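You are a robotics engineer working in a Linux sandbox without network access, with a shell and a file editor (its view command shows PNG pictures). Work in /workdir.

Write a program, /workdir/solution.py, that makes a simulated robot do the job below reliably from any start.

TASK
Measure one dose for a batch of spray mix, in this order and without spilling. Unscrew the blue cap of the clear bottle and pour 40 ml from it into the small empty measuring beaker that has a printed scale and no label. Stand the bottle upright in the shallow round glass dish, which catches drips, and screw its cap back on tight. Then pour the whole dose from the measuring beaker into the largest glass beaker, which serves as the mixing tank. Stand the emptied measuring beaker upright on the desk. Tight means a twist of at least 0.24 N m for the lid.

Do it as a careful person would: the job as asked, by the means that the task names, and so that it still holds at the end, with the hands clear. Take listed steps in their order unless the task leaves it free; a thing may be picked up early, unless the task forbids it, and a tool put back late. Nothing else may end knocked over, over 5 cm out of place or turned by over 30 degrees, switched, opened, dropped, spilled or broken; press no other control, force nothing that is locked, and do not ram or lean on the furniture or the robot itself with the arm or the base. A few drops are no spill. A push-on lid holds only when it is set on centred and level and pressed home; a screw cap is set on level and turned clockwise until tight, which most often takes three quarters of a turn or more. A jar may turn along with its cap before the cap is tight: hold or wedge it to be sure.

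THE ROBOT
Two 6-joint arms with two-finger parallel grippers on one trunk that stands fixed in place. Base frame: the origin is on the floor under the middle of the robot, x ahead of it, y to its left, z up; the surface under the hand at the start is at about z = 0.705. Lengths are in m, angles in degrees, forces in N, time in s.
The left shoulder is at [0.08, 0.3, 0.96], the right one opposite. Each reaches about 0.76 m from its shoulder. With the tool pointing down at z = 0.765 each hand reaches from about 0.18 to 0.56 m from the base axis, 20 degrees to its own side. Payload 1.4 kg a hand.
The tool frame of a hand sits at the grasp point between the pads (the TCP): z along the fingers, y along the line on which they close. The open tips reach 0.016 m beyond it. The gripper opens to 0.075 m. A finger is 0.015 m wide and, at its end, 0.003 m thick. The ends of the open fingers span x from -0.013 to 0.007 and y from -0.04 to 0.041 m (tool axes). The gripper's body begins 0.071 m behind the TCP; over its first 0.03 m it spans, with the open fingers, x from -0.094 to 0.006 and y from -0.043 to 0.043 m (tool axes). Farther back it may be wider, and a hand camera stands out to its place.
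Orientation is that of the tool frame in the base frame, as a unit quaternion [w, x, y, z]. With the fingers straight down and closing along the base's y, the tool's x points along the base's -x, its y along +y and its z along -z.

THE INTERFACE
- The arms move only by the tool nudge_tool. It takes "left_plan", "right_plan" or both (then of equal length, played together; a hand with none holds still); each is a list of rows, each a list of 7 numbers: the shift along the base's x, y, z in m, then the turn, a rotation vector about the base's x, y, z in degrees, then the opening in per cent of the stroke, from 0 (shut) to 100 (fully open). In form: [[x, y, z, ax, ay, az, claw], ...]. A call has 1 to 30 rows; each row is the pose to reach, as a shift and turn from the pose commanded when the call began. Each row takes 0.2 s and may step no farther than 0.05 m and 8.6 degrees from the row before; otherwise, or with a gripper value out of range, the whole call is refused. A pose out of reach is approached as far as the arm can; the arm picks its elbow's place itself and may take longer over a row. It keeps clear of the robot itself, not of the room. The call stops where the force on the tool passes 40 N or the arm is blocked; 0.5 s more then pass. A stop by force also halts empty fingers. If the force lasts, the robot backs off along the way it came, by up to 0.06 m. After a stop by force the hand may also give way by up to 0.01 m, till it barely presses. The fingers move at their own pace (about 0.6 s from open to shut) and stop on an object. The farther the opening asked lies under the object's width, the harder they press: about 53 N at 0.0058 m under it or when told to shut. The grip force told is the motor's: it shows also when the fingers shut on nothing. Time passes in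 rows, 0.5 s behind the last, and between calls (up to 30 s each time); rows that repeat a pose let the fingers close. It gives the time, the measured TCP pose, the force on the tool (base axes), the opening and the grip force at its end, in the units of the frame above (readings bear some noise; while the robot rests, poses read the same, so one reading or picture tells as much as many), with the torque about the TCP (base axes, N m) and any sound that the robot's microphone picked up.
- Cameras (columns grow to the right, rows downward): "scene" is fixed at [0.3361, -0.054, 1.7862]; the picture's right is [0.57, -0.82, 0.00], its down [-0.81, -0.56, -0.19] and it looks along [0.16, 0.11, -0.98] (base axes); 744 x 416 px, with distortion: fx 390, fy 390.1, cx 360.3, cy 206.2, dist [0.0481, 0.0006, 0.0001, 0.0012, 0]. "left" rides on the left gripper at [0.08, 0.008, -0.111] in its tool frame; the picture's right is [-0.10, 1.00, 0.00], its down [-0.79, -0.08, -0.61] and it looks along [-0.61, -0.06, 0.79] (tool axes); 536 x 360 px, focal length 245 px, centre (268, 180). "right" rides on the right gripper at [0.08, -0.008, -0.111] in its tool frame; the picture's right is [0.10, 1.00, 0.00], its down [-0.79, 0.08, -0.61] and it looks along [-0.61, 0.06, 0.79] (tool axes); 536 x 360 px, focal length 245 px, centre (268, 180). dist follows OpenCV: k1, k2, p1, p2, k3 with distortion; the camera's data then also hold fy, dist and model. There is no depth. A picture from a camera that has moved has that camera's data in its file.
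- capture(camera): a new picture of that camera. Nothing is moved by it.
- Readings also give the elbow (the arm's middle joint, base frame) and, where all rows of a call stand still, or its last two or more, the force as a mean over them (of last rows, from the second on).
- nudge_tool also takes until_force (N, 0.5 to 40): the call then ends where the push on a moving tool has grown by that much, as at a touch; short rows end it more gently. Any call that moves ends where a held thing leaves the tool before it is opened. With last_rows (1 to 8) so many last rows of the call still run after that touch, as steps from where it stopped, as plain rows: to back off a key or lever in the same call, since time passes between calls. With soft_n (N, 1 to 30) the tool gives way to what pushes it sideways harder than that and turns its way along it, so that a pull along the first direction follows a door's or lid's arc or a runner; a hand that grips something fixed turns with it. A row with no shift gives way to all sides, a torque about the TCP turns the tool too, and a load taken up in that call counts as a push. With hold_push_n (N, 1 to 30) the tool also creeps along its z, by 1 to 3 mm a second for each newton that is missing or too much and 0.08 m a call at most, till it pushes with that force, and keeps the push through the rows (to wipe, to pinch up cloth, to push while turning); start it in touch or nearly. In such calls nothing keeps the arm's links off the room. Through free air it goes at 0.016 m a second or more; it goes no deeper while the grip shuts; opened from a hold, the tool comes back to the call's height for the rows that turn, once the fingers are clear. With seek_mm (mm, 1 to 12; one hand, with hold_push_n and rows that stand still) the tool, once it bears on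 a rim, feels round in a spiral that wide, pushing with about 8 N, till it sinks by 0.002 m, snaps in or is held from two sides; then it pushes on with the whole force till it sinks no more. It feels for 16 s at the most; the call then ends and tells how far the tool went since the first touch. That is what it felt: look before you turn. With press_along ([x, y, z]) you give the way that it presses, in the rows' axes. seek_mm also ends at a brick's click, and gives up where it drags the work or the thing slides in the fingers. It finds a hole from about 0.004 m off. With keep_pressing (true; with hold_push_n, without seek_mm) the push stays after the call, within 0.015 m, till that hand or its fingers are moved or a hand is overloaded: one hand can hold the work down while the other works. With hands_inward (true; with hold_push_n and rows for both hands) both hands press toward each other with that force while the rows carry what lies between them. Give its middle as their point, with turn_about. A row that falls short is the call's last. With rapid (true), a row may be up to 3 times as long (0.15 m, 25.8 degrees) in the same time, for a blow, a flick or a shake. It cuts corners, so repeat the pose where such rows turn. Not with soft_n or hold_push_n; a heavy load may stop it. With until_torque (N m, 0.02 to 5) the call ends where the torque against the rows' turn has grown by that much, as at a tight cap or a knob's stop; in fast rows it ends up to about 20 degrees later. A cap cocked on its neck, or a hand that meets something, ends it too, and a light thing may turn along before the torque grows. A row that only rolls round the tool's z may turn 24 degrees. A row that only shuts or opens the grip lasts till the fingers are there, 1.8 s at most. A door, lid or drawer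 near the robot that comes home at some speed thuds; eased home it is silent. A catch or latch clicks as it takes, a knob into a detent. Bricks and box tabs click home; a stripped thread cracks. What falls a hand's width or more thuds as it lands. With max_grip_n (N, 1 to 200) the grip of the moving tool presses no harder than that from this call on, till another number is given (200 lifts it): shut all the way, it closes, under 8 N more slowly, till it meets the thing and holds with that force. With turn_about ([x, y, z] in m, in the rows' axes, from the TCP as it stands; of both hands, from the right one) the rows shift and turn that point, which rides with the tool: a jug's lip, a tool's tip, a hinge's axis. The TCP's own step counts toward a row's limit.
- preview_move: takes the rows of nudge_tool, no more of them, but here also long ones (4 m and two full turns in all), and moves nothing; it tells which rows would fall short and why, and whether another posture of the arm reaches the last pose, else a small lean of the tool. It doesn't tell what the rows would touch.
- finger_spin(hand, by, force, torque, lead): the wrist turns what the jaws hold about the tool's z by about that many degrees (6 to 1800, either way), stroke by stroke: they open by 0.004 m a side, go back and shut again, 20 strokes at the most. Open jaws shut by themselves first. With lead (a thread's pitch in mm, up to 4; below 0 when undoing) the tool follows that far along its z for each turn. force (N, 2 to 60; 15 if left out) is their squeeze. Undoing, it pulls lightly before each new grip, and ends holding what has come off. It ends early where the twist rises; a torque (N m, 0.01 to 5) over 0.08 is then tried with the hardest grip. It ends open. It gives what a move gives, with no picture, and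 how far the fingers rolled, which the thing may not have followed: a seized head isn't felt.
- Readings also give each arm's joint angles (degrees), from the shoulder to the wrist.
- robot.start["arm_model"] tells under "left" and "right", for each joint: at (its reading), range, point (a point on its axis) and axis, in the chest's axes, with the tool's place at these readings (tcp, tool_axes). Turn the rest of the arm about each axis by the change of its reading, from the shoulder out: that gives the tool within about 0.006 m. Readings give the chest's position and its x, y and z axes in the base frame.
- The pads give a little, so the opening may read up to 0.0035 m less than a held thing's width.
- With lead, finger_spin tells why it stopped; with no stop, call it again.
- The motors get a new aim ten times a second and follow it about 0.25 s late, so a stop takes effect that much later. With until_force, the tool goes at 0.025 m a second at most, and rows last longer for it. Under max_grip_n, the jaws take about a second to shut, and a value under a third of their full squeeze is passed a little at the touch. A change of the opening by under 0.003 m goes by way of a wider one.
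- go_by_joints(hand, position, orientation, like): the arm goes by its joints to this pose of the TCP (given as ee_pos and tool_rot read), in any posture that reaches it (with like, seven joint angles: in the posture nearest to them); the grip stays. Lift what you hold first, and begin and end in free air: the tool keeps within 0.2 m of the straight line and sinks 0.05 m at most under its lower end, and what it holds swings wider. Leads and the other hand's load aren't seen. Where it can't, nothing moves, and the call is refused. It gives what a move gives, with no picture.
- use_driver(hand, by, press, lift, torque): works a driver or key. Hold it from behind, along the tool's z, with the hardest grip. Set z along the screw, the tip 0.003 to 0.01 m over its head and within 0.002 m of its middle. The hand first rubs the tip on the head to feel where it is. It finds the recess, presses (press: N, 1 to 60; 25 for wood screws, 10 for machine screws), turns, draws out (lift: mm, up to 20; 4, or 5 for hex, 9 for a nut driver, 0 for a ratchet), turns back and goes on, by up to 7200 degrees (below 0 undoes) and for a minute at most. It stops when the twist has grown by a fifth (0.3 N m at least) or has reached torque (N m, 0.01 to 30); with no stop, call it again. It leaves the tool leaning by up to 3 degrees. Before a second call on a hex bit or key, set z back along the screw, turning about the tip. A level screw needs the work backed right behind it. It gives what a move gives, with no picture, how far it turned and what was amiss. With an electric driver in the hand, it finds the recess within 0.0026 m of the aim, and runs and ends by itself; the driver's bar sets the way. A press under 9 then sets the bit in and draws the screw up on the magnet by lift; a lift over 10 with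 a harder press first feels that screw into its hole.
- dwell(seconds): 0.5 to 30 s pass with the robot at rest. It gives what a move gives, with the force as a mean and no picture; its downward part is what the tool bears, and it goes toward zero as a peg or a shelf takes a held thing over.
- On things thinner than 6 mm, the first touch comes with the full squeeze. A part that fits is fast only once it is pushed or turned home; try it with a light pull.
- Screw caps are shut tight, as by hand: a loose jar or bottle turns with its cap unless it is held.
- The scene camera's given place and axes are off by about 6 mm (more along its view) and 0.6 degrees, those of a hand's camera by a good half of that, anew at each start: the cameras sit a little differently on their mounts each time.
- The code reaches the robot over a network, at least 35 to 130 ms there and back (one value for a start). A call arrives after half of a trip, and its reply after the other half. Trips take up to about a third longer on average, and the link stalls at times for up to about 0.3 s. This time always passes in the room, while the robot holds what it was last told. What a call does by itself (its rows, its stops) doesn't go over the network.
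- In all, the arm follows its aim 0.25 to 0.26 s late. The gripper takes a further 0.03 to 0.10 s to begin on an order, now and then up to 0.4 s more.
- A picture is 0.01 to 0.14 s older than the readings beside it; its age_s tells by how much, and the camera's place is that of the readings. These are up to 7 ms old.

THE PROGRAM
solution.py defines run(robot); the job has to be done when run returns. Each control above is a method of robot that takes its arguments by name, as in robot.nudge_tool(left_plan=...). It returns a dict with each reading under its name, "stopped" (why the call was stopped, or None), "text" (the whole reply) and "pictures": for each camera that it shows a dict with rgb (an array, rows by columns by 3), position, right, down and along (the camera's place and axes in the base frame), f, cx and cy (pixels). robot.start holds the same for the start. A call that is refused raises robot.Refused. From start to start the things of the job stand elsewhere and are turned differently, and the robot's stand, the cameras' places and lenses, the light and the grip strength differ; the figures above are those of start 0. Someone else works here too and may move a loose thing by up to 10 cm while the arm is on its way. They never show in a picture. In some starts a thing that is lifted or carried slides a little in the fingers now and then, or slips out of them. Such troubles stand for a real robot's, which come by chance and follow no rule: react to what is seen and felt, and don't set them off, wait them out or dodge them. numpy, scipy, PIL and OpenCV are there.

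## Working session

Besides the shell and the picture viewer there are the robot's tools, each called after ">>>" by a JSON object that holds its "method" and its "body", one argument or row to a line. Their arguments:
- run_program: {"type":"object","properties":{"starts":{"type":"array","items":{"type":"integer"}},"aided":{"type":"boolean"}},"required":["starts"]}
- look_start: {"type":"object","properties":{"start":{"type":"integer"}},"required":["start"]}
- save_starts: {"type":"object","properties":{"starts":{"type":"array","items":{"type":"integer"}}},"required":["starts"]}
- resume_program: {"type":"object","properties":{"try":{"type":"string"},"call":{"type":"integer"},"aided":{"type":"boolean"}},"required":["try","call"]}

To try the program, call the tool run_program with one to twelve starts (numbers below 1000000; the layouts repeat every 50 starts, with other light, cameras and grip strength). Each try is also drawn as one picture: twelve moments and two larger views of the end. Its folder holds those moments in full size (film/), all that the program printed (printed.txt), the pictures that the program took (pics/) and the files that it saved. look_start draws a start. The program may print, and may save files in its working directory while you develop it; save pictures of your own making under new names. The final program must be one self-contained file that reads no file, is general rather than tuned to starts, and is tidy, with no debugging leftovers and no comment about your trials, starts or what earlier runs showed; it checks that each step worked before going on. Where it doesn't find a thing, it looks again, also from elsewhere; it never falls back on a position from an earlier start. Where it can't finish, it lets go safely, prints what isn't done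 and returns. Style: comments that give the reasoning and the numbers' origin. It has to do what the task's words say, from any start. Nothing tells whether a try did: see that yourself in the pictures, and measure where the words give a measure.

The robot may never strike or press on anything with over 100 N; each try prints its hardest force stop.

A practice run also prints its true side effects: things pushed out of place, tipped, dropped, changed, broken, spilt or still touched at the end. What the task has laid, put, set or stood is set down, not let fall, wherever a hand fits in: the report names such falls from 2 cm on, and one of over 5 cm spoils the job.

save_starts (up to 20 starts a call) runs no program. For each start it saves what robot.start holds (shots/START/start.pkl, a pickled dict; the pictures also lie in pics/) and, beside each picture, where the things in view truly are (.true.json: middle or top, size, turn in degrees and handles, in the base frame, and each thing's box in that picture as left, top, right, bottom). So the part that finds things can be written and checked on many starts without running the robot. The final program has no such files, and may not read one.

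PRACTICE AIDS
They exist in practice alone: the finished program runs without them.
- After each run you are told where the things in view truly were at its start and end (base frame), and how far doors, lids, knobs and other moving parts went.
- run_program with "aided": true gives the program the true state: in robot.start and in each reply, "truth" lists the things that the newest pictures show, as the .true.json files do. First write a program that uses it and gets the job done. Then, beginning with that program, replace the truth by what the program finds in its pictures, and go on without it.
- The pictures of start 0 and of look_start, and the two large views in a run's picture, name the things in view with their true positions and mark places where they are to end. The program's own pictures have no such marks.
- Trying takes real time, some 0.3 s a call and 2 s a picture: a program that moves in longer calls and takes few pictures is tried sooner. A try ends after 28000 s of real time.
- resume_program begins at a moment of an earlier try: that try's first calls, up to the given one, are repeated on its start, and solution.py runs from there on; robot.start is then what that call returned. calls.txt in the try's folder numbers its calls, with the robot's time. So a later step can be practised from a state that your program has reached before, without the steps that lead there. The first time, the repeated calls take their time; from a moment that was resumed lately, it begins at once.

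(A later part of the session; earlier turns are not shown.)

```bash
cd /workdir && sed -n 1,420p src/p4_job.py
```

```text
# --------------------------------------------------------------------------------------------------- job

# The right hand holds the bottle's body from the side, its camera above, looking down on neck and desk. The
# wrist can do that only with the fingers turned well to the left of the arm's bearing.
BOTTLE_LEAN, BOTTLE_GRIP_HEIGHT, BOTTLE_OFFSET = 56.0, 0.066, 68.0
BOTTLE_OFFSETS = (68, 64, 61, 58, 75, 52, 85, 45, 95, 35, 110)
# The left hand takes the cap from the other side, its camera below and level with the neck.
CAP_LEAN, CAP_STROKE, CAP_GRIP_RISE, CAP_CLAW = 45.0, 60.0, 0.004, 72.0
CAP_TORQUE = 0.45  # N m, about twice what counts as tight
BEAKER_LEAN, BEAKER_GRIP_HEIGHT = 55.0, 0.046
TANK_HEIGHT = STACKS["tank"][0][1]
CARRY_HEIGHT = 0.035  # clears the dish, sag included, and is no long fall
DISH_FLOOR = 0.004
GOOD_FIT = {"beaker": 0.33, "tank": 0.33, "dish": 0.24}  # a little over what chance matches score
SHOVE = 0.13  # someone may have moved a thing by 0.1, and the cameras disagree by the rest


class Job:
    def __init__(self, robot):
        self.robot, self.readings = robot, dict(robot.start)
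        self.left, self.right = (Arm(robot, hand, self.readings) for hand in SIDE)
        self.desk = Desk({"left": self.left, "right": self.right})
        self.feet = self.desk.feet
        self.capped, self.in_dish = True, False
        self.station = None  # where both hands work on the cap: spot, right heading, first left heading
        self.cap_reach = 0.66  # how far from its base the left arm is trusted to work on the cap
        self.seat = None  # as the cap came off: from ring to cap in the left tool, that tool's turn, the arms' disagreement
        self.screwed = 0.0  # how far the cap has been turned since it was set on
        self.dish_home = None  # the bottle's foot and the right heading when it was stood in the dish
        self.beaker_home = None  # the same for the measuring beaker and the left hand
        self.dose = 0.0
        self.blind = []  # poses from which the thing sought did not show

    # ------------------------------------------------------------------------------------------- finding

    @staticmethod
    def aside(arm):
        """A pose in which the arm hides nothing of the work from the scene camera."""
        side = SIDE[arm.hand]
        if arm.held and arm.held.name != "cap":
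            foot = on_desk(arm_base(arm.hand) + 0.36 * toward(-22 * side)) + 0.12 * UP
            return arm.held.standing(foot, -22 * side + (BOTTLE_OFFSET if arm.held.name == "bottle" else 0))
        return np.array([0.19, -0.40 * side, 0.93]), tool_frame(-35 * side, 0)

    def scene(self):
        return View(self.robot.capture(camera="scene")["pictures"]["scene"])

    def survey(self):
        """Takes both arms out of the way, finds the four things from above and sees where the hand cameras sit."""
        arms = (self.left, self.right)
        starts = [arm.pose for arm in arms]
        paths = [[blend(arm.pose, self.aside(arm), share) for share in np.linspace(0.1, 1, 10)] for arm in arms]
        reply = self.robot.nudge_tool(**{arm.hand + "_plan": arm.rows(path, arm.pose) for arm, path in zip(arms, paths)})
        for arm, start, path in zip(arms, starts, paths):
            arm.book(reply, start, path[-1])
            picture = self.robot.capture(camera=arm.hand)["pictures"][arm.hand]
            arm.camera = camera_place(arm.hand, [self.robot.start["pictures"][arm.hand], picture])
        view = self.scene()
        self.desk.front = front_edge(view)
        self.feet.clear()
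        for name in ("bottle", "dish", "tank", "beaker"):
            self.find_from_above(view, name)
        places = np.array(list(self.feet.values()))
        self.desk.back = max(self.feet["beaker"][0] + 0.15, places[:, 0].max() + 0.075)
        self.desk.wall = min(Desk.WALL_Y, places[:, 1].min() - 0.28)

    def find_from_above(self, view, name, near=None):
        """Finds a thing where the hands could work with it; near an earlier place, if it has one."""
        def possible(foot):
            others = [(other, at) for other, at in self.feet.items() if other != name and near is None]
            free = all(apart(foot, at) > STACKS[other][0][0] + 0.5 * STACKS[name][0][0] for other, at in others)
            hands = {"tank": ["left"], "beaker": ["left", "right"]}.get(name, ["right"])
            reached = all(apart(foot, arm_base(hand)) < 0.7 for hand in hands) and foot[0] > self.desk.front - 0.005
            return free and reached and (near is None or apart(foot, near) < SHOVE + 0.03)
        if name == "bottle":
            found = blue_blobs(view, DESK + MOUTH_HEIGHT)
        else:
            places = [np.array([0.46 + x, y, DESK]) for x, y in grid(0.6, 0.04) if abs(x) < 0.26]
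            found = Lines(view).from_above(name, [place for place in places if possible(place)])
            # Seen from above, an empty beaker has the desk's colour, and one with a sample in it hasn't.
            colour = cv2.blur(tint(view.rgb), (5, 5))
            plain = np.median(sample(colour, view.pixels([place for place in places if place[0] > self.desk.front])))
            found = [foot for foot in found if name != "beaker" or
                     sample(colour, view.pixels([foot, foot + 0.015 * UP, foot + 0.03 * UP])).min() > plain - 0.1]
        found = [foot for foot in found if possible(foot)]
        if not found:
            raise Trouble(f"the {name} is not to be seen")
        self.feet[name] = on_desk(found[0])

    def look_again(self, arm, name):
        """Looks for a thing from above, with the arm that sought it out of the way."""
        self.desk.travel(arm, self.aside(arm))
        self.find_from_above(self.scene(), name, self.feet[name])

    def see_glass(self, view, name, radius=SHOVE, hidden=False):
        """A glass thing in a hand's picture, or None: the point plumb under its rim's middle, and its axis."""
        lines, height = Lines(view, hidden), OUTLINES[name]["circles"][0][1]
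        for reach in sorted({min(0.03, radius), radius}):
            score, foot, axis = lines.find(name, self.feet[name], reach)
            foot = foot + height * (axis - UP)
            others = [at for other, at in self.feet.items() if other not in (name, "bottle", "beaker")]
            if score > GOOD_FIT[name] and abs(foot[2] - DESK) < 0.045 and all(apart(foot, at) > 0.04 for at in others):
                return foot, axis
        return None

    def see_neck(self, view, radius):
        """The middle of the bottle's ring as the right hand's camera shows it from above, or None."""
        near = self.feet["bottle"] + RING_HEIGHT * UP
        if not self.capped:
            return fit_ring(view, near, radius)
        cap = fit_cap(view, near + CAP_TIGHT * UP, radius, CAP_WITH_RING)
        return None if cap is None else cap - CAP_TIGHT * UP

    def stale(self, pose):
        """The dislike of looking once more from where nothing showed."""
        return 0.02 * any(strides(pose, old, 0.05, 12.0) < 1 for old in self.blind)

    def approach(self, arm, name, plan, see):
        """Goes to where the plan looks at a thing from, until it is seen where the plan took it to be.

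        plan() gives a choice that begins with that pose, see(view) the thing's foot and axis or None.
        """
        for _ in range(4):
            choice = plan()
            if choice is None:
                raise Trouble(f"the {arm.hand} hand has no room at the {name}")
            self.desk.travel(arm, choice[0])
            arm.settle(choice[0], 0.008, 1)
            arm.wait(1.1)  # the soft links swing on after the motors have stopped
            view = arm.look()
            seen = see(view)
            if seen is None:
                self.blind.append(choice[0])
                self.look_again(arm, name)
                continue
            self.blind.clear()
            moved, self.feet[name] = apart(seen[0], self.feet[name]), seen[0]
            if moved < 0.04:
                return choice, view, seen[1]
        raise Trouble(f"the {arm.hand} hand's camera does not find the {name}")

    # ------------------------------------------------------------------------------------------ carrying

    @staticmethod
    def raise_load(arm):
        if arm.held_point()[2] < DESK + 0.6 * CARRY_HEIGHT:
            arm.lift(CARRY_HEIGHT)

    def carry(self, arm, spot, heading):
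        """Brings the held thing upright over a spot."""
        self.raise_load(arm)
        goal = arm.held.standing(on_desk(spot) + CARRY_HEIGHT * UP, heading)
        self.desk.travel(arm, goal)
        arm.settle(goal, 0.004, 2)

    def put_down(self, arm, surface=DESK):
        arm.lower_to_touch(arm.pose[0][2] + surface - arm.held_point()[2])
        self.feet[arm.held.name] = arm.held_point()

    def let_go(self, arm):
        """Opens the hand round a thing that stands, and draws it up clear of it."""
        name = arm.held.name
        self.feet[name] = arm.held_point()
        arm.relax(0.004)
        arm.open()
        self.withdraw(arm, name)

    def withdraw(self, arm, name):
        p, R = arm.pose
        top = max(self.feet[name][2] + STACKS[name][-1][1] + 0.05, p[2] + 0.025)
        arm.settle((p + 0.025 * UP, R), 0.006, 2, 0.012)
        posts, other = self.desk.posts(ignore=[name]), self.desk.other_arm(arm)
        options = [(0.05 * back, (np.r_[p[:2], top] - back * toward(arm.heading), R)) for back in (0.02, 0.04, 0.06)]
        arm.settle(roomiest(options, lambda pose: self.desk.room(arm, [pose], posts, other)) or options[0][1], 0.015, 2, 0.025)

    # ---------------------------------------------------------------------------------------- the bottle

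    @staticmethod
    def bottle_headings(foot):
        return [(0.0002 * abs(offset - BOTTLE_OFFSET), bearing("right", foot) + offset) for offset in BOTTLE_OFFSETS]

    def bottle_grip(self, heading, height=BOTTLE_GRIP_HEIGHT):
        """The pads' middle is 3 mm short of the TCP."""
        return self.feet["bottle"] + height * UP + 0.003 * toward(heading), tool_frame(heading, BOTTLE_LEAN, True)

    def take_bottle(self):
        """The open fingers have 4 mm to spare on each side, so they come down over the neck, aimed thrice more."""
        right = self.right
        if right.held:
            return

        def plan():
            posts, other = self.desk.posts(ignore=["bottle"]), self.desk.other_arm(right)
            options = [(dislike + self.stale(self.bottle_grip(h, 0.2)), h) for dislike, h in self.bottle_headings(self.feet["bottle"])]
            heading = roomiest(options, lambda h: self.desk.room(
                right, [self.bottle_grip(h, z) for z in (BOTTLE_GRIP_HEIGHT, 0.13, 0.2)], posts, other, STROKE))
            return None if heading is None else (self.bottle_grip(heading, 0.2), heading)

        def see(view):
            neck = self.see_neck(view, SHOVE)
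            return None if neck is None else (neck - RING_HEIGHT * UP, UP)
        (_, heading), view, _ = self.approach(right, "bottle", plan, see)
        neck = self.feet["bottle"] + RING_HEIGHT * UP
        self.feet["bottle"] = right.set_plumb(Lines(view).bottle_axis(neck), neck) - RING_HEIGHT * UP
        self.grip_bottle(heading, (0.135, 0.105, BOTTLE_GRIP_HEIGHT))

    def grip_bottle(self, heading, heights):
        """Looks at the neck from each of the heights, and shuts the hand where it was last seen."""
        right = self.right
        for height in heights:
            right.settle(self.bottle_grip(heading, height), 0.002, 2, 0.015)
            neck = self.see_neck(right.look(), 0.015)
            if neck is None:
                raise Trouble("the bottle is not under the right hand")
            self.feet["bottle"] = neck - RING_HEIGHT * UP
        right.settle(self.bottle_grip(heading), 0.003, 2)
        right.shut_on("bottle", self.feet["bottle"])
        self.check_bottle_in_hand(standing=True)

    def check_bottle_in_hand(self, standing=False):
        """Sees where the neck is in the hand. A bottle that slid in the air is taken to have turned between the pads."""
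        right, held = self.right, self.right.held
        self.feet["bottle"] = right.held_point()
        neck = self.see_neck(right.look(), 0.03) if self.capped else \
            fit_ring(right.look(), right.held_point(RING_HEIGHT), 0.025, right.pose[1] @ held.axis)
        if neck is None:
            raise Trouble("the bottle's neck does not show in the right hand")
        p, R = right.pose
        if not standing:
            pads = held.foot - (held.foot @ held.axis) * held.axis
            held.axis = unit((neck - p) @ R - pads)
        held.foot = (neck - p) @ R - RING_HEIGHT * held.axis
        self.feet["bottle"] = right.held_point()

    def straighten_bottle(self):
        """The bottle may have tipped or slid in the fingers; let go, it stands straight and is gripped as at first."""
        right = self.right
        self.feet["bottle"] = right.held_point()
        right.relax(0.004)
        right.open()
        self.grip_bottle(right.heading, (BOTTLE_GRIP_HEIGHT,))

    # ------------------------------------------------------------------------------------------- the cap

    @staticmethod
    def cap_grip(cap, heading):
        return cap + CAP_GRIP_RISE * UP, tool_frame(heading, CAP_LEAN)

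    @staticmethod
    def slide_stops(start, end, count):
        """Feet and headings along a straight way; the fingers keep their angle to the arm's bearing."""
        offsets = [heading - bearing("right", foot) for foot, heading in (start, end)]
        feet = start[0] + np.linspace(0, 1, count + 1)[1:, None] * flat(end[0] - start[0])
        return [(foot, bearing("right", foot) + offset) for foot, offset in zip(feet, np.linspace(*offsets, count + 1)[1:])]

    def plan_station(self):
        """A spot near the dish that both hands work at well; with the bottle in it, one that it can be slid to.

        The cap goes back on best where it came off, as the arms' errors are then the same.
        """
        left, right, desk = self.left, self.right, self.desk
        here, dish = on_desk(right.held_point()), on_desk(self.feet["dish"])
        usual = self.station[0] if self.station else here
        posts = desk.posts(ignore=["dish"] if self.in_dish else [])
        options, plans = [], {}
        for spot in [usual, here] + [np.array([0.44 + x, y - 0.1, DESK]) for x, y in grid(0.28, 0.02)]:
            reach = apart(spot, arm_base("left"))
            if reach < self.cap_reach and (spot is here or desk.front + 0.06 < spot[0] < desk.back - 0.06):
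                dislike = 0.03 * apart(spot, dish) + 0.15 * max(0.0, reach - 0.57) + 0.004 * (apart(spot, usual) > 0.005)
                options.append((dislike, spot))

        def room(spot):
            way = here + np.linspace(0.1, 1, 10)[:, None] * (spot - here) if self.in_dish else spot[None]
            gap = gap_to_posts(np.c_[way, np.full(len(way), STACKS["dish"][0][0])], posts)
            if gap < 0.012:
                return gap - 0.012
            best = -1.0
            for offset in (80, 68, 92, 58):
                end = spot, bearing("right", spot) + offset
                stops = self.slide_stops((here, right.heading), end, 3) if self.in_dish else [end]
                poses = [right.held.standing(*stop) for stop in stops]
                holding = min(gap, desk.room(right, poses, posts, NOTHING))
                for sweep in (-50, -58, -65, -42) if holding > max(0.0, best) + 0.003 else ():
                    first = bearing("left", spot) + sweep
                    cap = spot + (RING_HEIGHT + CAP_TIGHT) * UP
                    strokes = [self.cap_grip(cap, first + CAP_STROKE * k / 2) for k in range(3)]
                    value = min(holding, 0.005 + desk.room(left, strokes + [raised(strokes[2], 0.05)], posts,
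                                                           desk.balls(right, poses[-1])[0], 0.055))
                    if value > best + 0.003:
                        best, plans[tuple(spot)] = value, (*end, first)
                    if best > 0.027:
                        return best
            return best
        spot = roomiest(options, room)
        if spot is None:
            raise Trouble("there is no spot at which both hands can work on the cap")
        self.station = plans[tuple(spot)]

    @staticmethod
    def see_cap(view, near, radius):
        cap = cap_from_side(view, near, radius)
        if cap is None:
            raise Trouble("the left hand's camera does not find the cap")
        return cap

    def grip_cap(self, cap, heading):
        """Brings the left hand round the cap by sight, as its readings hide the joints' backlash, and shuts it."""
        left = self.left
        for _ in range(5):
            cap = self.see_cap(left.look(), cap, 0.045)
            goal = self.cap_grip(cap, heading)
            miss = np.linalg.norm(goal[0] - left.pose[0])
            if miss < 0.003:
                break
            if self.desk.balls(left, goal)[1] < 0.003:
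                self.cap_reach = apart(self.station[0], arm_base("left")) - 0.03
                raise Trouble("the cap is at the end of the left arm's reach")
            left.settle(goal, 0.002, 2)
        if miss > 0.008:
            raise Trouble("the left hand does not come to rest round the cap")
        left.shut_on("cap", cap - 0.008 * UP)

    def reach_for_cap(self, heading):
        left, cap = self.left, self.right.held_point(RING_HEIGHT + CAP_TIGHT)
        before = self.cap_grip(cap + 0.035 * (UP - toward(heading)), heading)
        self.desk.travel(left, before)
        left.settle(before, 0.003, 2)
        left.wait(0.9)
        self.grip_cap(cap, heading)

    def twist(self, angle, end, pace=7.5, **options):
        """Turns the left hand about the upright while its TCP goes to end; tells whether that was stopped."""
        p, R = self.left.pose
        shares = np.linspace(0, 1, int(np.ceil(abs(angle) / pace)) + 1)[1:]
        return self.left.play([(p + share * (end - p), turn(UP, share * angle) @ R) for share in shares], **options)

    def regrip_cap(self, heading):
        left = self.left
        cap = left.held_point(0.008)
        left.open(CAP_CLAW)
        self.twist(heading - left.heading, left.pose[0], 8.4)
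        self.grip_cap(cap, heading)

    def uncap(self):
        right = self.right
        if not self.capped:
            return
        self.take_bottle()
        self.plan_station()
        spot, heading, first = self.station
        if apart(spot, right.held_point()) > 0.005 or abs(heading - right.heading) > 6:
            self.carry(right, spot, heading)
            self.put_down(right)
            self.straighten_bottle()
        self.reach_for_cap(first)
        self.unscrew(first)

    def unscrew(self, first):
        """Every stroke ends where the first began, so that the bottle is not drawn aside little by little."""
        left = self.left
        home = left.pose[0]
        for stroke in range(1, 13):
            self.twist(CAP_STROKE, np.r_[home[:2], left.pose[0][2] + 0.0005])
            # The thread runs for three quarters of a turn or more. From then on a light pull shows if it is free.
            if stroke * CAP_STROKE >= 300 and self.pull_cap():
                return
            self.regrip_cap(first)
        raise Trouble("the cap does not come off")

    def pull_cap(self):
        """Notes how the cap rests on the neck and lifts it; tells whether it has come off."""
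        left = self.left
        view = left.look()
        cap = self.see_cap(view, left.held_point(0.008), 0.015)
        ring = fit_ring(view, cap - CAP_LOOSE * UP, 0.005, cap=cap)
        if ring is None or np.linalg.norm(cap - CAP_LOOSE * UP - ring) > 0.004:
            ring = cap - CAP_LOOSE * UP
        (p, R), rest, offset = left.pose, cap - ring, ring - self.right.held_point(RING_HEIGHT)
        left.held = Held("cap", (p, R), cap - 0.008 * UP)
        left.shift(0.03 * UP, 0.008)
        ring = fit_ring(left.look(), ring, 0.02, cap=left.held_point(0.008))
        if ring is None or (left.held_point(0.008) - ring - rest)[2] < 0.005:
            left.shift(-0.03 * UP, 0.01)
            return False
        self.capped, self.seat = False, (rest @ R, R, offset)
        left.settle((p + 0.03 * UP, R), 0.004, 2)
        left.shift(0.02 * UP - 0.04 * toward(left.heading), 0.025)
        return True

    def seat_cap(self):
        """Lowers the cap in short steps, each aimed anew: joints that keep moving one way have no backlash.

        Gives how far under the hand its command has got in pressing the cap on.
        """
        left, (rest, R, offset) = self.left, self.seat
        R = turn(UP, self.station[2] + CAP_STROKE - azimuth_of(R[:, 2])) @ R
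        ring = self.right.held_point(RING_HEIGHT) + offset

        def off_seat(radius):
            """The shift of the hand that would put the cap where it rested on the neck."""
            nonlocal ring
            view = left.look()
            cap = self.see_cap(view, left.held_point(0.008), 0.015)
            ring = fit_ring(view, ring, radius, cap=cap)
            if ring is None:
                raise Trouble("the left hand's camera does not find the bottle's neck")
            return ring + left.pose[1] @ rest - cap
        above = ring + 0.045 * UP + R @ (rest - left.held.foot - 0.008 * left.held.axis), R
        self.desk.travel(left, above)
        # Range is what a camera judges worst, so further tries aim a little short and a little long.
        for bias in (0.0, 0.0, 0.002, -0.002):
            left.settle(above, 0.004, 2)
            left.wait(0.9)
            for _ in range(14):
                miss = off_seat(0.035)
                across, height = flat(miss) + bias * toward(left.heading), -miss[2]
                # The cap's skirt meets the neck 9 mm above its seat, so it comes down to that within a funnel.
                if height < 0.0135 and np.linalg.norm(across) < 0.0012:
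                    break
```

```bash
cd /workdir && sed -n 421,790p src/p4_job.py
```

```text
                funnel = 0.011 + np.clip(1.5 * (np.linalg.norm(across) - 0.002), 0.0, 0.012)
                down = np.clip(height - funnel, -0.012 if funnel > 0.014 else 0.0, 0.008)
                left.play([(left.pose[0] + across * (height > 0.008 or funnel < 0.014) - down * UP, R)])
            above = raised(left.pose, 0.025)
            if np.linalg.norm(across) > 0.003:
                continue
            pressed = 0.0
            while pressed < 0.022:  # some 7 N with these soft joints
                step, z = np.clip(height + 0.004, 0.006, 0.014), left.pose[0][2]
                left.shift(-step * UP, 0.004)
                pressed += step - (z - left.pose[0][2])
                height = -off_seat(0.015)[2]
                if height < 0.003:
                    return pressed
            left.shift(pressed * UP)
        raise Trouble("the cap does not go over the neck")

    def screw_tight(self, heading, pressed):
        """Tight is where a second grip, too, meets the torque at once."""
        left, right = self.left, self.right
        home, stopped = left.pose[0], False
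        for _ in range(13):
            before, stopped_before = left.heading - right.heading, stopped
            stopped = self.twist(-CAP_STROKE, np.r_[home[:2], left.pose[0][2] - 0.0015], 7.5 if self.screwed < 170 else 4.0,
                                 may_stop=True, until_torque=CAP_TORQUE)
            turned = before - (left.heading - right.heading)
            self.screwed += turned
            if stopped and stopped_before and turned < 22:
                return
            if pressed > 0.004 and not stopped:  # the thread has caught; still pressing, the open hand would sink
                left.shift(pressed * UP)
            pressed = 0.0
            self.regrip_cap(heading)
        raise Trouble("the cap turns without getting tight")

    def recap(self):
        left = self.left
        self.take_bottle()
        self.plan_station()
        spot, heading, first = self.station
        self.slide_dish(spot, heading)
        self.straighten_bottle()
        pressed = 0.0
        if left.held:
            pressed = self.seat_cap()
            self.capped, self.screwed = True, 0.0
        else:
            self.reach_for_cap(first + CAP_STROKE)
        self.screw_tight(first + CAP_STROKE, pressed)
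        if self.screwed < 200:  # the thread is longer than that
            self.regrip_cap(first)
            self.unscrew(first)
            raise Trouble("the cap jammed on the neck and was taken off again")
        left.open()
        self.withdraw(left, "bottle")

    # ------------------------------------------------------------------------------------------ the dish

    def stand_in_dish(self):
        right, desk = self.right, self.desk
        if self.in_dish:
            return
        self.take_bottle()

        def plan():
            dish, posts = on_desk(self.feet["dish"]), desk.posts(ignore=["dish"])
            heading = roomiest(self.bottle_headings(dish), lambda h: desk.room(
                right, [right.held.standing(dish + z * UP, h) for z in (DISH_FLOOR, CARRY_HEIGHT)], posts, NOTHING))
            if heading is None:
                return None
            # From here the camera has the dish in view beside the bottle.
            posts, other = desk.posts(), desk.other_arm(right)
            options = [(0.0002 * abs(abs(side) - 60) + 0.05 * (z - 0.05) + 0.15 * (0.17 - distance),
                        right.held.standing(dish - distance * toward(heading + side) + z * UP, heading))
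                       for side in (-75, -60, -45, 45, 60, 75) for distance in (0.17, 0.14, 0.11) for z in (0.05, 0.1)]
            pose = roomiest([(dislike + self.stale(pose), pose) for dislike, pose in options],
                            lambda pose: desk.room(right, [pose], posts, other))
            return None if pose is None else (pose, heading)
        self.raise_load(right)
        (_, heading), _, _ = self.approach(right, "dish", plan, lambda view: self.see_glass(view, "dish"))
        self.check_bottle_in_hand()
        for _ in range(2):
            # The bottle has 9 mm to spare on each side; the dish shows through it as long as it hangs above.
            above = right.held.standing(self.feet["dish"] + 0.03 * UP, heading)
            desk.travel(right, above)
            right.settle(above, 0.003, 2)
            seen = self.see_glass(right.look(), "dish", 0.02)
            if seen is None:
                raise Trouble("the dish is not under the bottle")
            self.feet["dish"] = seen[0]
            if apart(seen[0], right.held_point()) < 0.008:
                break
        right.settle(right.held.standing(self.feet["dish"] + 0.025 * UP, heading), 0.002, 2)
        self.put_down(right, self.feet["dish"][2] + DISH_FLOOR)
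        self.in_dish, self.dish_home = True, (right.held_point(), right.heading)

    def slide_dish(self, spot, heading):
        """Slides the bottle, which takes its dish along and turns it. It bears on the desk only lightly."""
        right = self.right
        start = right.held_point(), right.heading
        count = int(np.ceil(max(apart(spot, start[0]) / 0.07, abs(heading - start[1]) / 20, 1)))
        stops = self.slide_stops(start, (spot, heading), count)
        for stop in stops + stops[-1:]:
            p, R = right.held.standing(*stop)
            p[2] = right.pose[0][2] + np.clip(right.pose[0][2] - right.aim[0][2], -0.02, 0.02) - 0.002
            right.follow([(p, R)], 0.01, 4.0)
            self.feet["dish"] = self.feet["bottle"] = right.held_point()

    def return_dish(self):
        right = self.right
        self.take_bottle()
        self.desk.travel(self.left, self.aside(self.left))
        self.straighten_bottle()
        self.slide_dish(*self.dish_home)
        self.let_go(right)
        self.desk.travel(right, self.aside(right))
        self.find_from_above(self.scene(), "bottle", self.dish_home[0])
        if apart(self.feet["bottle"], self.dish_home[0]) > 0.04:
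            raise Trouble("the bottle is not where the dish belongs")

    # ------------------------------------------------------------------------------------------ the dose

    def plan_pour(self):
        """Where the left camera sees both the neck and the liquid, and how the right hand tips the bottle."""
        left, right, desk = self.left, self.right, self.desk
        foot = on_desk(self.feet["beaker"])
        rim, posts, beside = foot + Gauge.RIM_HEIGHT * UP, desk.posts(), desk.posts(ignore=["beaker"])
        wanted = np.vstack([circle(rim, UP, 0.032, 6), circle(foot, UP, 0.028, 6), rim + 0.055 * UP])
        # From 35 degrees above, the desk is the liquid's background; from close by, a millilitre is most of a pixel.
        views = []
        for azimuth, elevation, distance, sidelong, lean in itertools.product(
                range(0, 181, 15), (36, 29, 44), (0.17, 0.2, 0.24), (-45, -30, 0, 30, 45), (25, 40, 55)):
            camera = foot + 0.025 * UP + distance * turn(toward(azimuth - 90), elevation) @ toward(azimuth)
            R = tool_frame(azimuth + 180 + sidelong, lean)
            pose = camera - R @ left.camera, R
            if in_plain_view("left", *pose, wanted):
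                sight = np.vstack([camera + np.linspace(0.1, 0.8, 6)[:, None] * (end - camera) for end in (foot, rim)])
                behind = np.c_[foot - np.outer([0.04, 0.08], toward(azimuth)), [0.025, 0.025]]
                dislike = 0.0004 * abs(elevation - 36) + 0.1 * (distance - 0.17) + 0.005 * (gap_to_posts(behind, beside) < 0)
                views.append((dislike + self.stale(pose), azimuth, pose, np.c_[sight, np.full(12, 0.015)]))
        plans = {}

        def room(way):
            azimuth, heading = way
            poses = [bottle_tipped(right.held, rim, heading, azimuth, tilt) for tilt in (98, 85, 70, 50, 25, 0)]
            gap = desk.room(right, poses, posts, NOTHING, load_posts=beside)
            if gap < 0.004:
                return gap
            sweep, pouring = desk.other_arm(left, poses), desk.balls(right, poses[1])[0]

            def view_room(view):
                return min(desk.room(left, [view[0]], posts, sweep), gap_to_posts(view[1], beside) + 0.02,
                           gap_to_balls(view[1], pouring) + 0.02)
            # The ring is fitted best from within 65 degrees of its axis.
            view = roomiest([(dislike + 0.0001 * abs(azimuth - 45 - at), (pose, sight))
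                             for dislike, at, pose, sight in views if abs(azimuth - at) < 70], view_room)
            if view is None:
                return -1.0
            plans[way] = view[0], heading, azimuth
            return min(gap, view_room(view))
        ahead = bearing("right", foot)
        way = roomiest([(0.00015 * (abs(offset - 100) + abs(between - 35)), (ahead + offset, ahead + offset - between))
                        for offset in (100, 85, 115, 70, 130, 55) for between in (35, 20, 50)], room, enough=0.025)
        return plans.get(way)

    def pour_dose(self):
        left, right = self.left, self.right
        self.take_bottle()
        seen = []

        def see(view):
            """At long reach the camera's reading leans by degrees; turned back by them, the beaker is where it truly is."""
            found = self.see_glass(view, "beaker")
            if found is None:
                return None
            seen[:] = found[0] + Gauge.RIM_HEIGHT * UP, found[1]
            return on_desk(view.position + swing(seen[1], UP) @ (seen[0] - view.position)), UP
        (_, heading, azimuth), _, _ = self.approach(left, "beaker", self.plan_pour, see)
        pour = Pour(left, right, heading, azimuth, self.feet["beaker"] + Gauge.RIM_HEIGHT * UP, *seen)
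        self.raise_load(right)
        self.desk.travel(right, pour.pose(0))
        self.check_bottle_in_hand()
        try:
            self.dose = pour.meter()
        finally:
            if right.held:
                pour.tip_to(0)
        print(f"The measuring beaker holds {self.dose:.1f} ml.")

    # ------------------------------------------------------------------------------------------ the tank

    @staticmethod
    def beaker_tipped(held, rim, heading, azimuth, tilt):
        """The lip stays inside the tank's near rim, as low as the beaker's own wall allows."""
        wall = min(0.072 * np.cos(np.radians(tilt)), 0.034 / np.tan(np.radians(max(tilt, 1))))
        lip = rim + (0.024 + max(0.0, wall)) * UP - 0.014 * toward(azimuth)
        return held.pouring(lip, heading, azimuth, tilt, 0.072, 0.025)

    def plan_emptying(self, held):
        """A pose that shows the tank, the heading and the azimuth to tip toward, and the room that this has."""
        left, desk, foot = self.left, self.desk, on_desk(self.feet["tank"])
        rim, posts, other = foot + TANK_HEIGHT * UP, desk.posts(ignore=["beaker"]), desk.other_arm(left)
        beside = desk.posts(ignore=["beaker", "tank"])

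        def room(way):
            poses = [self.beaker_tipped(held, rim, *way, tilt) for tilt in (120, 105, 85, 60, 30, 0)]
            return desk.room(left, poses, posts, other, WIDTHS["beaker"], held, beside)
        # Tipped partly forward, the beaker pours clear of the lower finger.
        ahead = bearing("left", foot)
        way = roomiest([(0.00002 * abs(offset) + 0.0001 * abs(abs(between) - 35), (ahead + offset, ahead + offset + between))
                        for offset in range(-90, 91, 15) for between in (-35, 35, -20, 20, -50, 50)], room, enough=0.02)
        if way is None:
            return None
        # The camera looks level. Tipped forward by 28 degrees, far from spilling, it has the tank below and beside the beaker.
        wanted, options = np.vstack([circle(rim, UP, 0.05, 8), foot]), []
        for turned, sidelong, distance, elevation in itertools.product(
                range(-75, 76, 15), (-31, 31), (0.25, 0.22, 0.28), (30, 36, 24)):
            heading = way[0] + turned
            R = turn(toward(heading + 90), 28) @ held.standing(foot, heading)[1]
            camera = rim - distance * turn(toward(heading + sidelong + 90), elevation) @ toward(heading + sidelong)
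            pose = camera - R @ left.camera, R
            if in_plain_view("left", *pose, wanted):
                dislike = 0.00008 * abs(turned) + 0.1 * abs(distance - 0.25) + 0.0004 * abs(elevation - 30)
                options.append((dislike + self.stale(pose), pose))
        pose = roomiest(options, lambda pose: desk.room(left, [pose], posts, other, WIDTHS["beaker"], held))
        return None if pose is None else (pose, *way, room(way))

    def beaker_grip(self, heading, back=0.0, up=0.0):
        return (self.feet["beaker"] + (BEAKER_GRIP_HEIGHT + up) * UP + (0.003 - back) * toward(heading),
                tool_frame(heading, BEAKER_LEAN))

    def take_beaker(self):
        left, desk = self.left, self.desk
        if left.held:
            return

        def plan():
            posts, other = desk.posts(ignore=["beaker"]), desk.other_arm(left)
            ahead = bearing("left", self.feet["beaker"])
            options = [(0.00005 * abs(offset) + self.stale(self.beaker_grip(ahead + offset, 0.06, 0.06)), ahead + offset)
                       for offset in range(-90, 91, 10)]
            heading = roomiest(options, lambda h: desk.room(
                left, [self.beaker_grip(h, *by) for by in ((0, 0), (0.015, 0.03), (0.06, 0.06))], posts, other, STROKE))
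            return None if heading is None else (self.beaker_grip(heading, 0.06, 0.06), heading)
        (_, heading), _, axis = self.approach(left, "beaker", plan, lambda view: self.see_glass(view, "beaker"))
        self.feet["beaker"] = left.set_plumb(axis, self.feet["beaker"] + Gauge.RIM_HEIGHT * UP) - Gauge.RIM_HEIGHT * UP
        left.settle(self.beaker_grip(heading, 0.015, 0.03), 0.003, 2, 0.015)
        seen = self.see_glass(left.look(), "beaker", 0.015)
        if seen is None:
            raise Trouble("the measuring beaker is not before the left hand")
        self.feet["beaker"] = seen[0]
        left.settle(self.beaker_grip(heading), 0.002, 3, 0.012)
        left.shut_on("beaker", self.feet["beaker"], max_grip_n=30)  # thin glass
        self.beaker_home = self.feet["beaker"], left.heading

    def empty_beaker(self):
        left = self.left
        self.take_beaker()
        self.raise_load(left)

        def see(view):
            beaker = view.behind(left.held_point(0.036), left.pose[1] @ left.held.axis, 0.029, 0.039)
            return self.see_glass(view, "tank", hidden=beaker)
        (_, heading, azimuth, _), _, _ = self.approach(left, "tank", lambda: self.plan_emptying(left.held), see)

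        def tipped(*tilts):
            return [self.beaker_tipped(left.held, self.feet["tank"] + TANK_HEIGHT * UP, heading, azimuth, tilt) for tilt in tilts]
        self.desk.travel(left, *tipped(20))
        left.settle(*tipped(20), 0.004, 2)
        seen = self.see_glass(left.look(), "tank", 0.02)
        if seen is None:
            raise Trouble("the tank is not under the measuring beaker")
        self.feet["tank"] = seen[0]
        left.follow(tipped(30, 40, 45), 0.02, 7.0)
        left.settle(*tipped(45), 0.004, 2)
        # 40 ml reach the lip at about 65 degrees and are out by 95; the rest drains the last drops.
        left.follow(tipped(*range(50, 96, 5)), 0.02, 3.5)
        left.follow(tipped(*range(100, 121, 5)), 0.02, 6.0)
        left.wait(2.0)
        left.follow(tipped(*range(110, -1, -10)), 0.03, 8.0)

    def stand_beaker(self):
        left = self.left
        if left.held:
            self.carry(left, *self.beaker_home)
            self.put_down(left, self.beaker_home[0][2])
            self.let_go(left)
        left.settle(self.beaker_grip(self.beaker_home[1], 0.06, 0.06), 0.01, 1)
        view = left.look()
        seen = self.see_glass(view, "beaker", 0.03)
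        self.desk.travel(left, self.aside(left))
        if seen is None:
            self.find_from_above(self.scene(), "beaker", self.feet["beaker"])
        elif (Gauge(view, seen[0] + Gauge.RIM_HEIGHT * UP, seen[1]).volume() or 0.0) > 8:
            self.empty_beaker()
            raise Trouble("the measuring beaker was not empty")

    # ------------------------------------------------------------------------------------------- trouble

    def recover(self, trouble):
        """Brings the hands back to where a step can begin anew."""
        if isinstance(trouble, Slipped) and trouble.name != "cap":
            self.feet[trouble.name] = on_desk(trouble.arm.lost_at)
        for arm in (self.left, self.right):
            if arm.held and arm.held.name == "cap" and self.capped:
                arm.held = None
            elif arm.held and arm.held.name == "cap" and apart(arm.pose[0], self.feet["bottle"]) < 0.06:
                arm.lift(0.04)
            tip = np.r_[arm.pose[0], 0.0][None]
            gap, name = min([(1.0, "")] + [(gap_to_posts(tip, self.desk.stack(name)), name) for name in self.feet])
            if not arm.held and gap < 0.06:
                arm.open()
                self.withdraw(arm, name)

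    def set_aside(self, arm):
        """Stands what a hand holds on the nearest free spot of the desk, unless it stands already, and lets go."""
        desk, here = self.desk, arm.held_point()
        if here[2] > DESK + 0.02:
            posts, other, offset = desk.posts(), desk.other_arm(arm), BOTTLE_OFFSET if arm is self.right else 0.0
            spots = [np.array([x, y, DESK]) for x in np.arange(desk.front + 0.06, desk.back - 0.06, 0.03) for y in np.arange(-0.4, 0.4, 0.03)]
            options = [(0.05 * apart(spot, here), (spot, bearing(arm.hand, spot) + offset)) for spot in spots]
            place = roomiest(options, lambda place: desk.room(arm, [arm.held.standing(*place)], posts, other), least=0.0)
            if place is None:
                raise Trouble(f"there is no free spot for the {arm.held.name}")
            self.carry(arm, *place)
            self.put_down(arm)
        self.let_go(arm)

    def attempt(self, name, step, tries=3):
        """Tells whether the step was done."""
        for _ in range(tries):
            try:
                step()
                return True
            except (Trouble, self.robot.Refused) as trouble:
                print(f"While trying to {name}: {trouble}")
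                try:
                    self.recover(trouble)
                except (Trouble, self.robot.Refused) as further:
                    print(f"While drawing back: {further}")
        return False

    def give_up(self):
        for arm in (self.right, self.left):
            self.attempt(f"free the {arm.hand} hand", lambda: arm.held and self.set_aside(arm))


def run(robot):
    job = Job(robot)
    steps = [("find the things", job.survey),
             ("unscrew the cap", job.uncap),
             ("pour 40 ml into the measuring beaker", job.pour_dose),
             ("stand the bottle in the dish", job.stand_in_dish),
             ("screw the cap on tight", job.recap),
             ("slide the dish back to its place", job.return_dish),
             ("pour the dose into the tank", job.empty_beaker),
             ("stand the measuring beaker on the desk", job.stand_beaker)]
    while steps and job.attempt(*steps[0]):
        steps.pop(0)
    if steps:
        job.give_up()
    print("Not done: " + "; ".join(name for name, _ in steps) + "." if steps else "The job is done.")
```

```bash
cd /workdir && cat dev/wrap.py; cat dev/mk.sh; cat dev/lg.sh; ls dev; wc dev/mock.py; grep -n "fit_ring" dev/*.py | head -20
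```

```text
# ---- development wrapper
import sys as _sys, pickle as _pickle
REPLAY = globals().get("REPLAY")
_N = {"working methanol bottle": "B", "lid": "L", "one hundred millilitre beaker": "b", "petri dish": "D", "large beaker": "T"}
def _f(v, k=1000): return "(" + ",".join("%.0f" % (k * x) for x in v) + ")"
def _g(v): return "None" if v is None else "(" + ",".join("%.1f" % (1000 * x) for x in v) + ")"
class Dev:
    def __init__(s, robot, replay=None):
        s.robot, s.k, s.old, s.last, s.T, s.t = robot, 0, [], {}, {}, 0
        s.Refused = getattr(robot, "Refused", RuntimeError)
        s.start = getattr(robot, "start", None)
        if replay:
            with open("/workdir/runs/%s/rec.pkl" % replay[0], "rb") as f:
                s.start = _pickle.load(f)
                while len(s.old) < replay[1]:
                    try: s.old.append(_pickle.load(f))
                    except EOFError: break
        s.f = open("rec.pkl" if robot is not None else "/dev/null", "wb")
        s.out = open("log.txt" if robot is not None else "/workdir/dev/replay.txt", "w")
        s.views = open("views.pkl" if robot is not None else "/workdir/runs/%s/views.pkl" % replay[0], "wb")
        _pickle.dump(s.start, s.f)
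    def log(s, *a):
        print(*a, file=s.out, flush=True)
    def chain(s):
        f, names = _sys._getframe(2), []
        while f:
            n = f.f_code.co_name
            if n not in ("run", "<module>", "play", "follow", "call", "<lambda>", "look", "<listcomp>", "wrapped", "attempt") and "self" in f.f_locals and type(f.f_locals["self"]).__name__ in ("Job", "Arm", "Desk", "Pour"): names.append(n)
            f = f.f_back
        return ">".join(names[::-1])
    def __getattr__(s, name):
        def call(**kw):
            if s.k < len(s.old):
                n, _, r = s.old[s.k]
                assert n == name, ("replay differs", s.k, n, name)
            elif s.robot is None:
                raise SystemExit("end of replay")
            else:
                r = getattr(s.robot, name)(**kw)
            s.k += 1
            _pickle.dump((name, kw, r), s.f); s.f.flush()
            s.t = r.get("time", s.t)
            line = "%d t%.0f %s " % (s.k, s.t, s.chain())
            if name == "capture": line += "PIC " + kw["camera"]
            for h in ("left", "right"):
                if h + "_plan" in kw:
                    rows = kw[h + "_plan"]
                    line += "%s%d d%s r%s c%.0f ->%s F%s M%s o%.1f " % (h[0].upper(), len(rows), _f(rows[-1][:3]), _f(rows[-1][3:6], 1), rows[-1][6], _f(r[h + "_ee_pos"]), _f(r[h + "_ft_force"], 1), _f(r[h + "_torque"], 100), 1000 * r[h + "_opening"])
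            line += " ".join("%s=%s" % kv for kv in kw.items() if not kv[0].endswith("_plan") and kv[0] != "camera")
            if r.get("stopped"): line += " STOP:" + str(r["stopped"])
            extra = [l for l in r["text"].split("\n") if l.strip() and not l.startswith(("time", "left_", "right_", "chest", "left joints", "right joints", "taken"))]
            if extra: line += " TXT:" + " ".join(extra)[:200]
            for t in r.get("truth") or []:
                k = _N.get(t["name"])
                if k:
                    s.T[k] = t
                    v = np.r_[1000 * np.array(t["centre"]), t.get("tilt", 0) or 0, (t.get("yaw", 0) or 0) / 3]
                    if k not in s.last or np.abs(v - s.last[k]).max() > 1.01:
                        s.last[k] = v; line += " |%s%s t%.0f y%.0f" % (k, _f(v[:3], 1), v[3], 3 * v[4])
            s.log(line)
            return r
        return call
def _spy(owner, name, show):
    inner = owner[name] if isinstance(owner, dict) else getattr(owner, name)
    def wrapped(*a, **kw):
        out = inner(*a, **kw)
        try: DEV.log("    %s %s" % (name, show(out, *a, **kw)))
        except Exception as e: DEV.log("    %s ?%r" % (name, e))
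        return out
    if isinstance(owner, dict): owner[name] = wrapped
    else: setattr(owner, name, wrapped)
_spy(globals(), "fit_ring", lambda o, v, near, *a, **k: "near%s -> %s" % (_g(near), _g(o)))
_spy(globals(), "fit_cap", lambda o, v, near, *a, **k: "near%s -> %s" % (_g(near), _g(o)))
_spy(globals(), "cap_from_side", lambda o, v, near, *a, **k: "near%s -> %s" % (_g(near), _g(o)))
_spy(Lines, "find", lambda o, s, name, near, r: "%s near%s r%.2f -> %.2f %s axis%s" % (name, _f(near), r, o[0], _g(o[1]), _f(o[2][:2], 57)))
_spy(Lines, "bottle_axis", lambda o, *a: _f(o[:2], 57))
_spy(Gauge, "volume", lambda o, g: "%s calm %.2f %s" % (o and round(o, 1), g.clearness, _g(g.fitted[5:]) if o else ""))
_spy(Pour, "tip_to", lambda o, p, *a: "%.1f read %.2f" % (p.tilt, angle_between(p.right.pose[1] @ p.right.held.axis, UP)))
_spy(Pour, "watch", lambda o, p: "rim%s" % _g(p.rim))
_spy(Job, "survey", lambda o, j: str({k: _f(v[:2]) for k, v in j.feet.items()}) + " front %.3f back %.3f cams %s %s" % (j.desk.front, j.desk.back, _g(j.left.camera), _g(j.right.camera)))
_spy(Job, "plan_station", lambda o, j: "%s %.0f %.0f" % (_f(j.station[0][:2]), *j.station[1:]))
_spy(Job, "recover", lambda o, j, t: "TROUBLE " + str(t))
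def _keep(o, arm):
    _pickle.dump((DEV.k, o.position, o.axes, arm.pose, arm.held and (arm.held.name, arm.held.foot, arm.held.axis)), DEV.views); DEV.views.flush()
_look = Arm.look
def look(self):
    o = _look(self); _keep(o, self); return o
Arm.look = look
_job_run = run
def run(robot):
    global DEV
    DEV = Dev(robot, REPLAY)
    _job_run(DEV)
#!/bin/bash
# mk.sh [folder call] : dev build;  extra patches in dev/extra.py
cd /workdir
cat src/p1_*.py src/p2_*.py src/p3_*.py src/p3b_*.py src/p4_*.py > solution.py
[ -n "$1" ] && echo "REPLAY = ('$1', $2)" >> solution.py
[ -f dev/extra.py ] && cat dev/extra.py >> solution.py
cat dev/wrap.py >> solution.py
python -c "compile(open('solution.py').read(),'s','exec')"
#!/bin/bash
# lg.sh run from to [width]: compact log between first match of from and first later match of to
awk -v a="$2" -v b="$3" '$0~a{f=1} f&&$0~b&&n++>0{exit} f' /workdir/runs/$1/log.txt | grep -v " PIC \(left\|right\)$" | sed -E 's/^([0-9]+ t[0-9]+ )[a-z_]+>/\1/; s/ near\([^)]*\)//; s/ TXT:(.{0,70})[^|]*/ TXT:\1/' | awk '/^    /{sub(/^ +/,""); printf " {%s}",$0;next} {printf "\n%s",$0}' | cut -c1-${4:-230}; echo
a.txt
b.txt
base.py
c2.py
c3.py
c4.py
c5.py
c6.py
coll.py
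d1.py
d2.py
d3.py
d4.pk
d4.py
d5.py
d6.py
dr.py
ds.py
ds2.py
dv.py
e1.py
e2.py
e3.py
e4.py
e5.py
e6.py
e7.py
e8.py
g1.py
g2.py
gp.py
hb.py
hb2.py
kin.py
lay.pk
lg.sh
m1.py
m2.py
m3.py
m4.py
m_a.txt
m_b.txt
mk.sh
mock.py
mont.py
r1.py
rec.py
replay.txt
rp.py
s1.py
s2.pk
s2.py
s3.py
s4.py
s5.py
sc.py
sc2.py
scenes.pk
slip.py
st.py
st2.py
t1.py
t10.py
t11.py
t12.py
t13.py
t14.py
t15.py
t16.py
t17.py
t18.py
t19.py
t2.py
t20.py
t21.py
t22.py
t23.py
t24.py
t25.py
t26.py
t27.py
t28.py
t29.py
t3.py
t30.py
t4.py
t5.py
t6.py
t7.py
t8.py
t9.py
tk.py
u.py
u1.py
u2.py
v1.py
v10.py
v11.py
v12.py
v13.py
v2.py
v3.py
v4.py
v5.py
v6.py
v7.py
v8.py
v9.py
vis0.py
vis1.py
vis2.py
vis3.py
vis4.py
wrap.py
xlib.py
  98  397 6093 dev/mock.py
dev/c5.py:9:        ring=fit_ring(v,x[:3]-(gap-(RING_HEIGHT-.0665))*UP,.008,under_cap=True)
dev/ds.py:14:        v=r.view(k);(p,R),h=r.V[k][2:4];near=p+R@(h[1]+RING_HEIGHT*h[2]);ring=fit_ring(v,near,.025,R@h[2])
dev/ds2.py:10:        m=re.match(r'    fit_ring near(\S+) -> (\S+)',l)
dev/ds2.py:14:            if fit_ring(v,near,.01,ax) is not None: o.append((angle_between(fit_ring.axis,UP)-t,T(r,k,'bottle')['tilt']-t,rd-t))
dev/mock.py:66:fit_ring=lambda v,near,r,axis=UP,cap=None: M.ring()
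dev/r1.py:3:def fit_ring2(view, near, radius, axis=UP, under_cap=False):
dev/r1.py:34:    fit_ring2.info=(fit[3],share)
dev/r1.py:42:        x=fit_ring2(v,near,.012,under_cap=True);tr=Q@(b+.0505*UP-t)*1000
dev/r1.py:43:        print(k,r.log[k].split()[2].split('>')[1],tr,None if x is None else (Q@(x-p)*1000,'minus truth',Q@(x-p)*1000-tr,np.array(fit_ring2.info)))
dev/s1.py:8:        cap=cap_from_side(v,p,.03);near=cap-(r.true(k,'cap')-r.true(k,'bottle')-.0505*UP);ring=fit_ring(v,near,.02,cap=cap)
dev/s2.py:17:        ring=fit_ring(v,cap-(tc-tr),.01,cap=cap)
dev/s5.py:7:        ring=fit_ring(v,cap-tr,.01,cap=cap)
dev/s5.py:9:        ax=fit_ring.axis;g=np.cross(UP,f);e=cap-ring-tr;e0=cap-ring0-tr
dev/t18.py:8:    r=fit_ring(v,g);D=np.r_[d['T']['petri dish']['centre'][:2],DESK];L=Lines(v)
dev/t18.py:13:    r=fit_ring(v,g);cf=fit_cap(v,c,CAP_SHAPE)
dev/t18.py:15:v,d=load(R8+'p068_right_open.pkl');p,R=tp(d,'right');rt=(fit_ring(v,np.array([.381,-.156,.822]))[0]-p)@R;at=UP@R
dev/t18.py:17:    v,d=load(f);p,R=tp(d,'right');g=p+R@rt;r=fit_ring(v,g,R@at)
dev/t19.py:10:    r=fit_ring(v,g);cf=fit_cap(v,c,CAP_SHAPE)
dev/t28.py:15:v,d=load(R8+'p068_right_open.pkl');p,R=tp(d,'right');rt=(fit_ring(v,np.array([.381,-.156,.822]))[0]-p)@R;at=UP@R
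dev/t28.py:17:    v,d=load(f);p,R=tp(d,'right');g=p+R@rt;r=fit_ring(v,g,R@at);b=d['T']['working methanol bottle']
```

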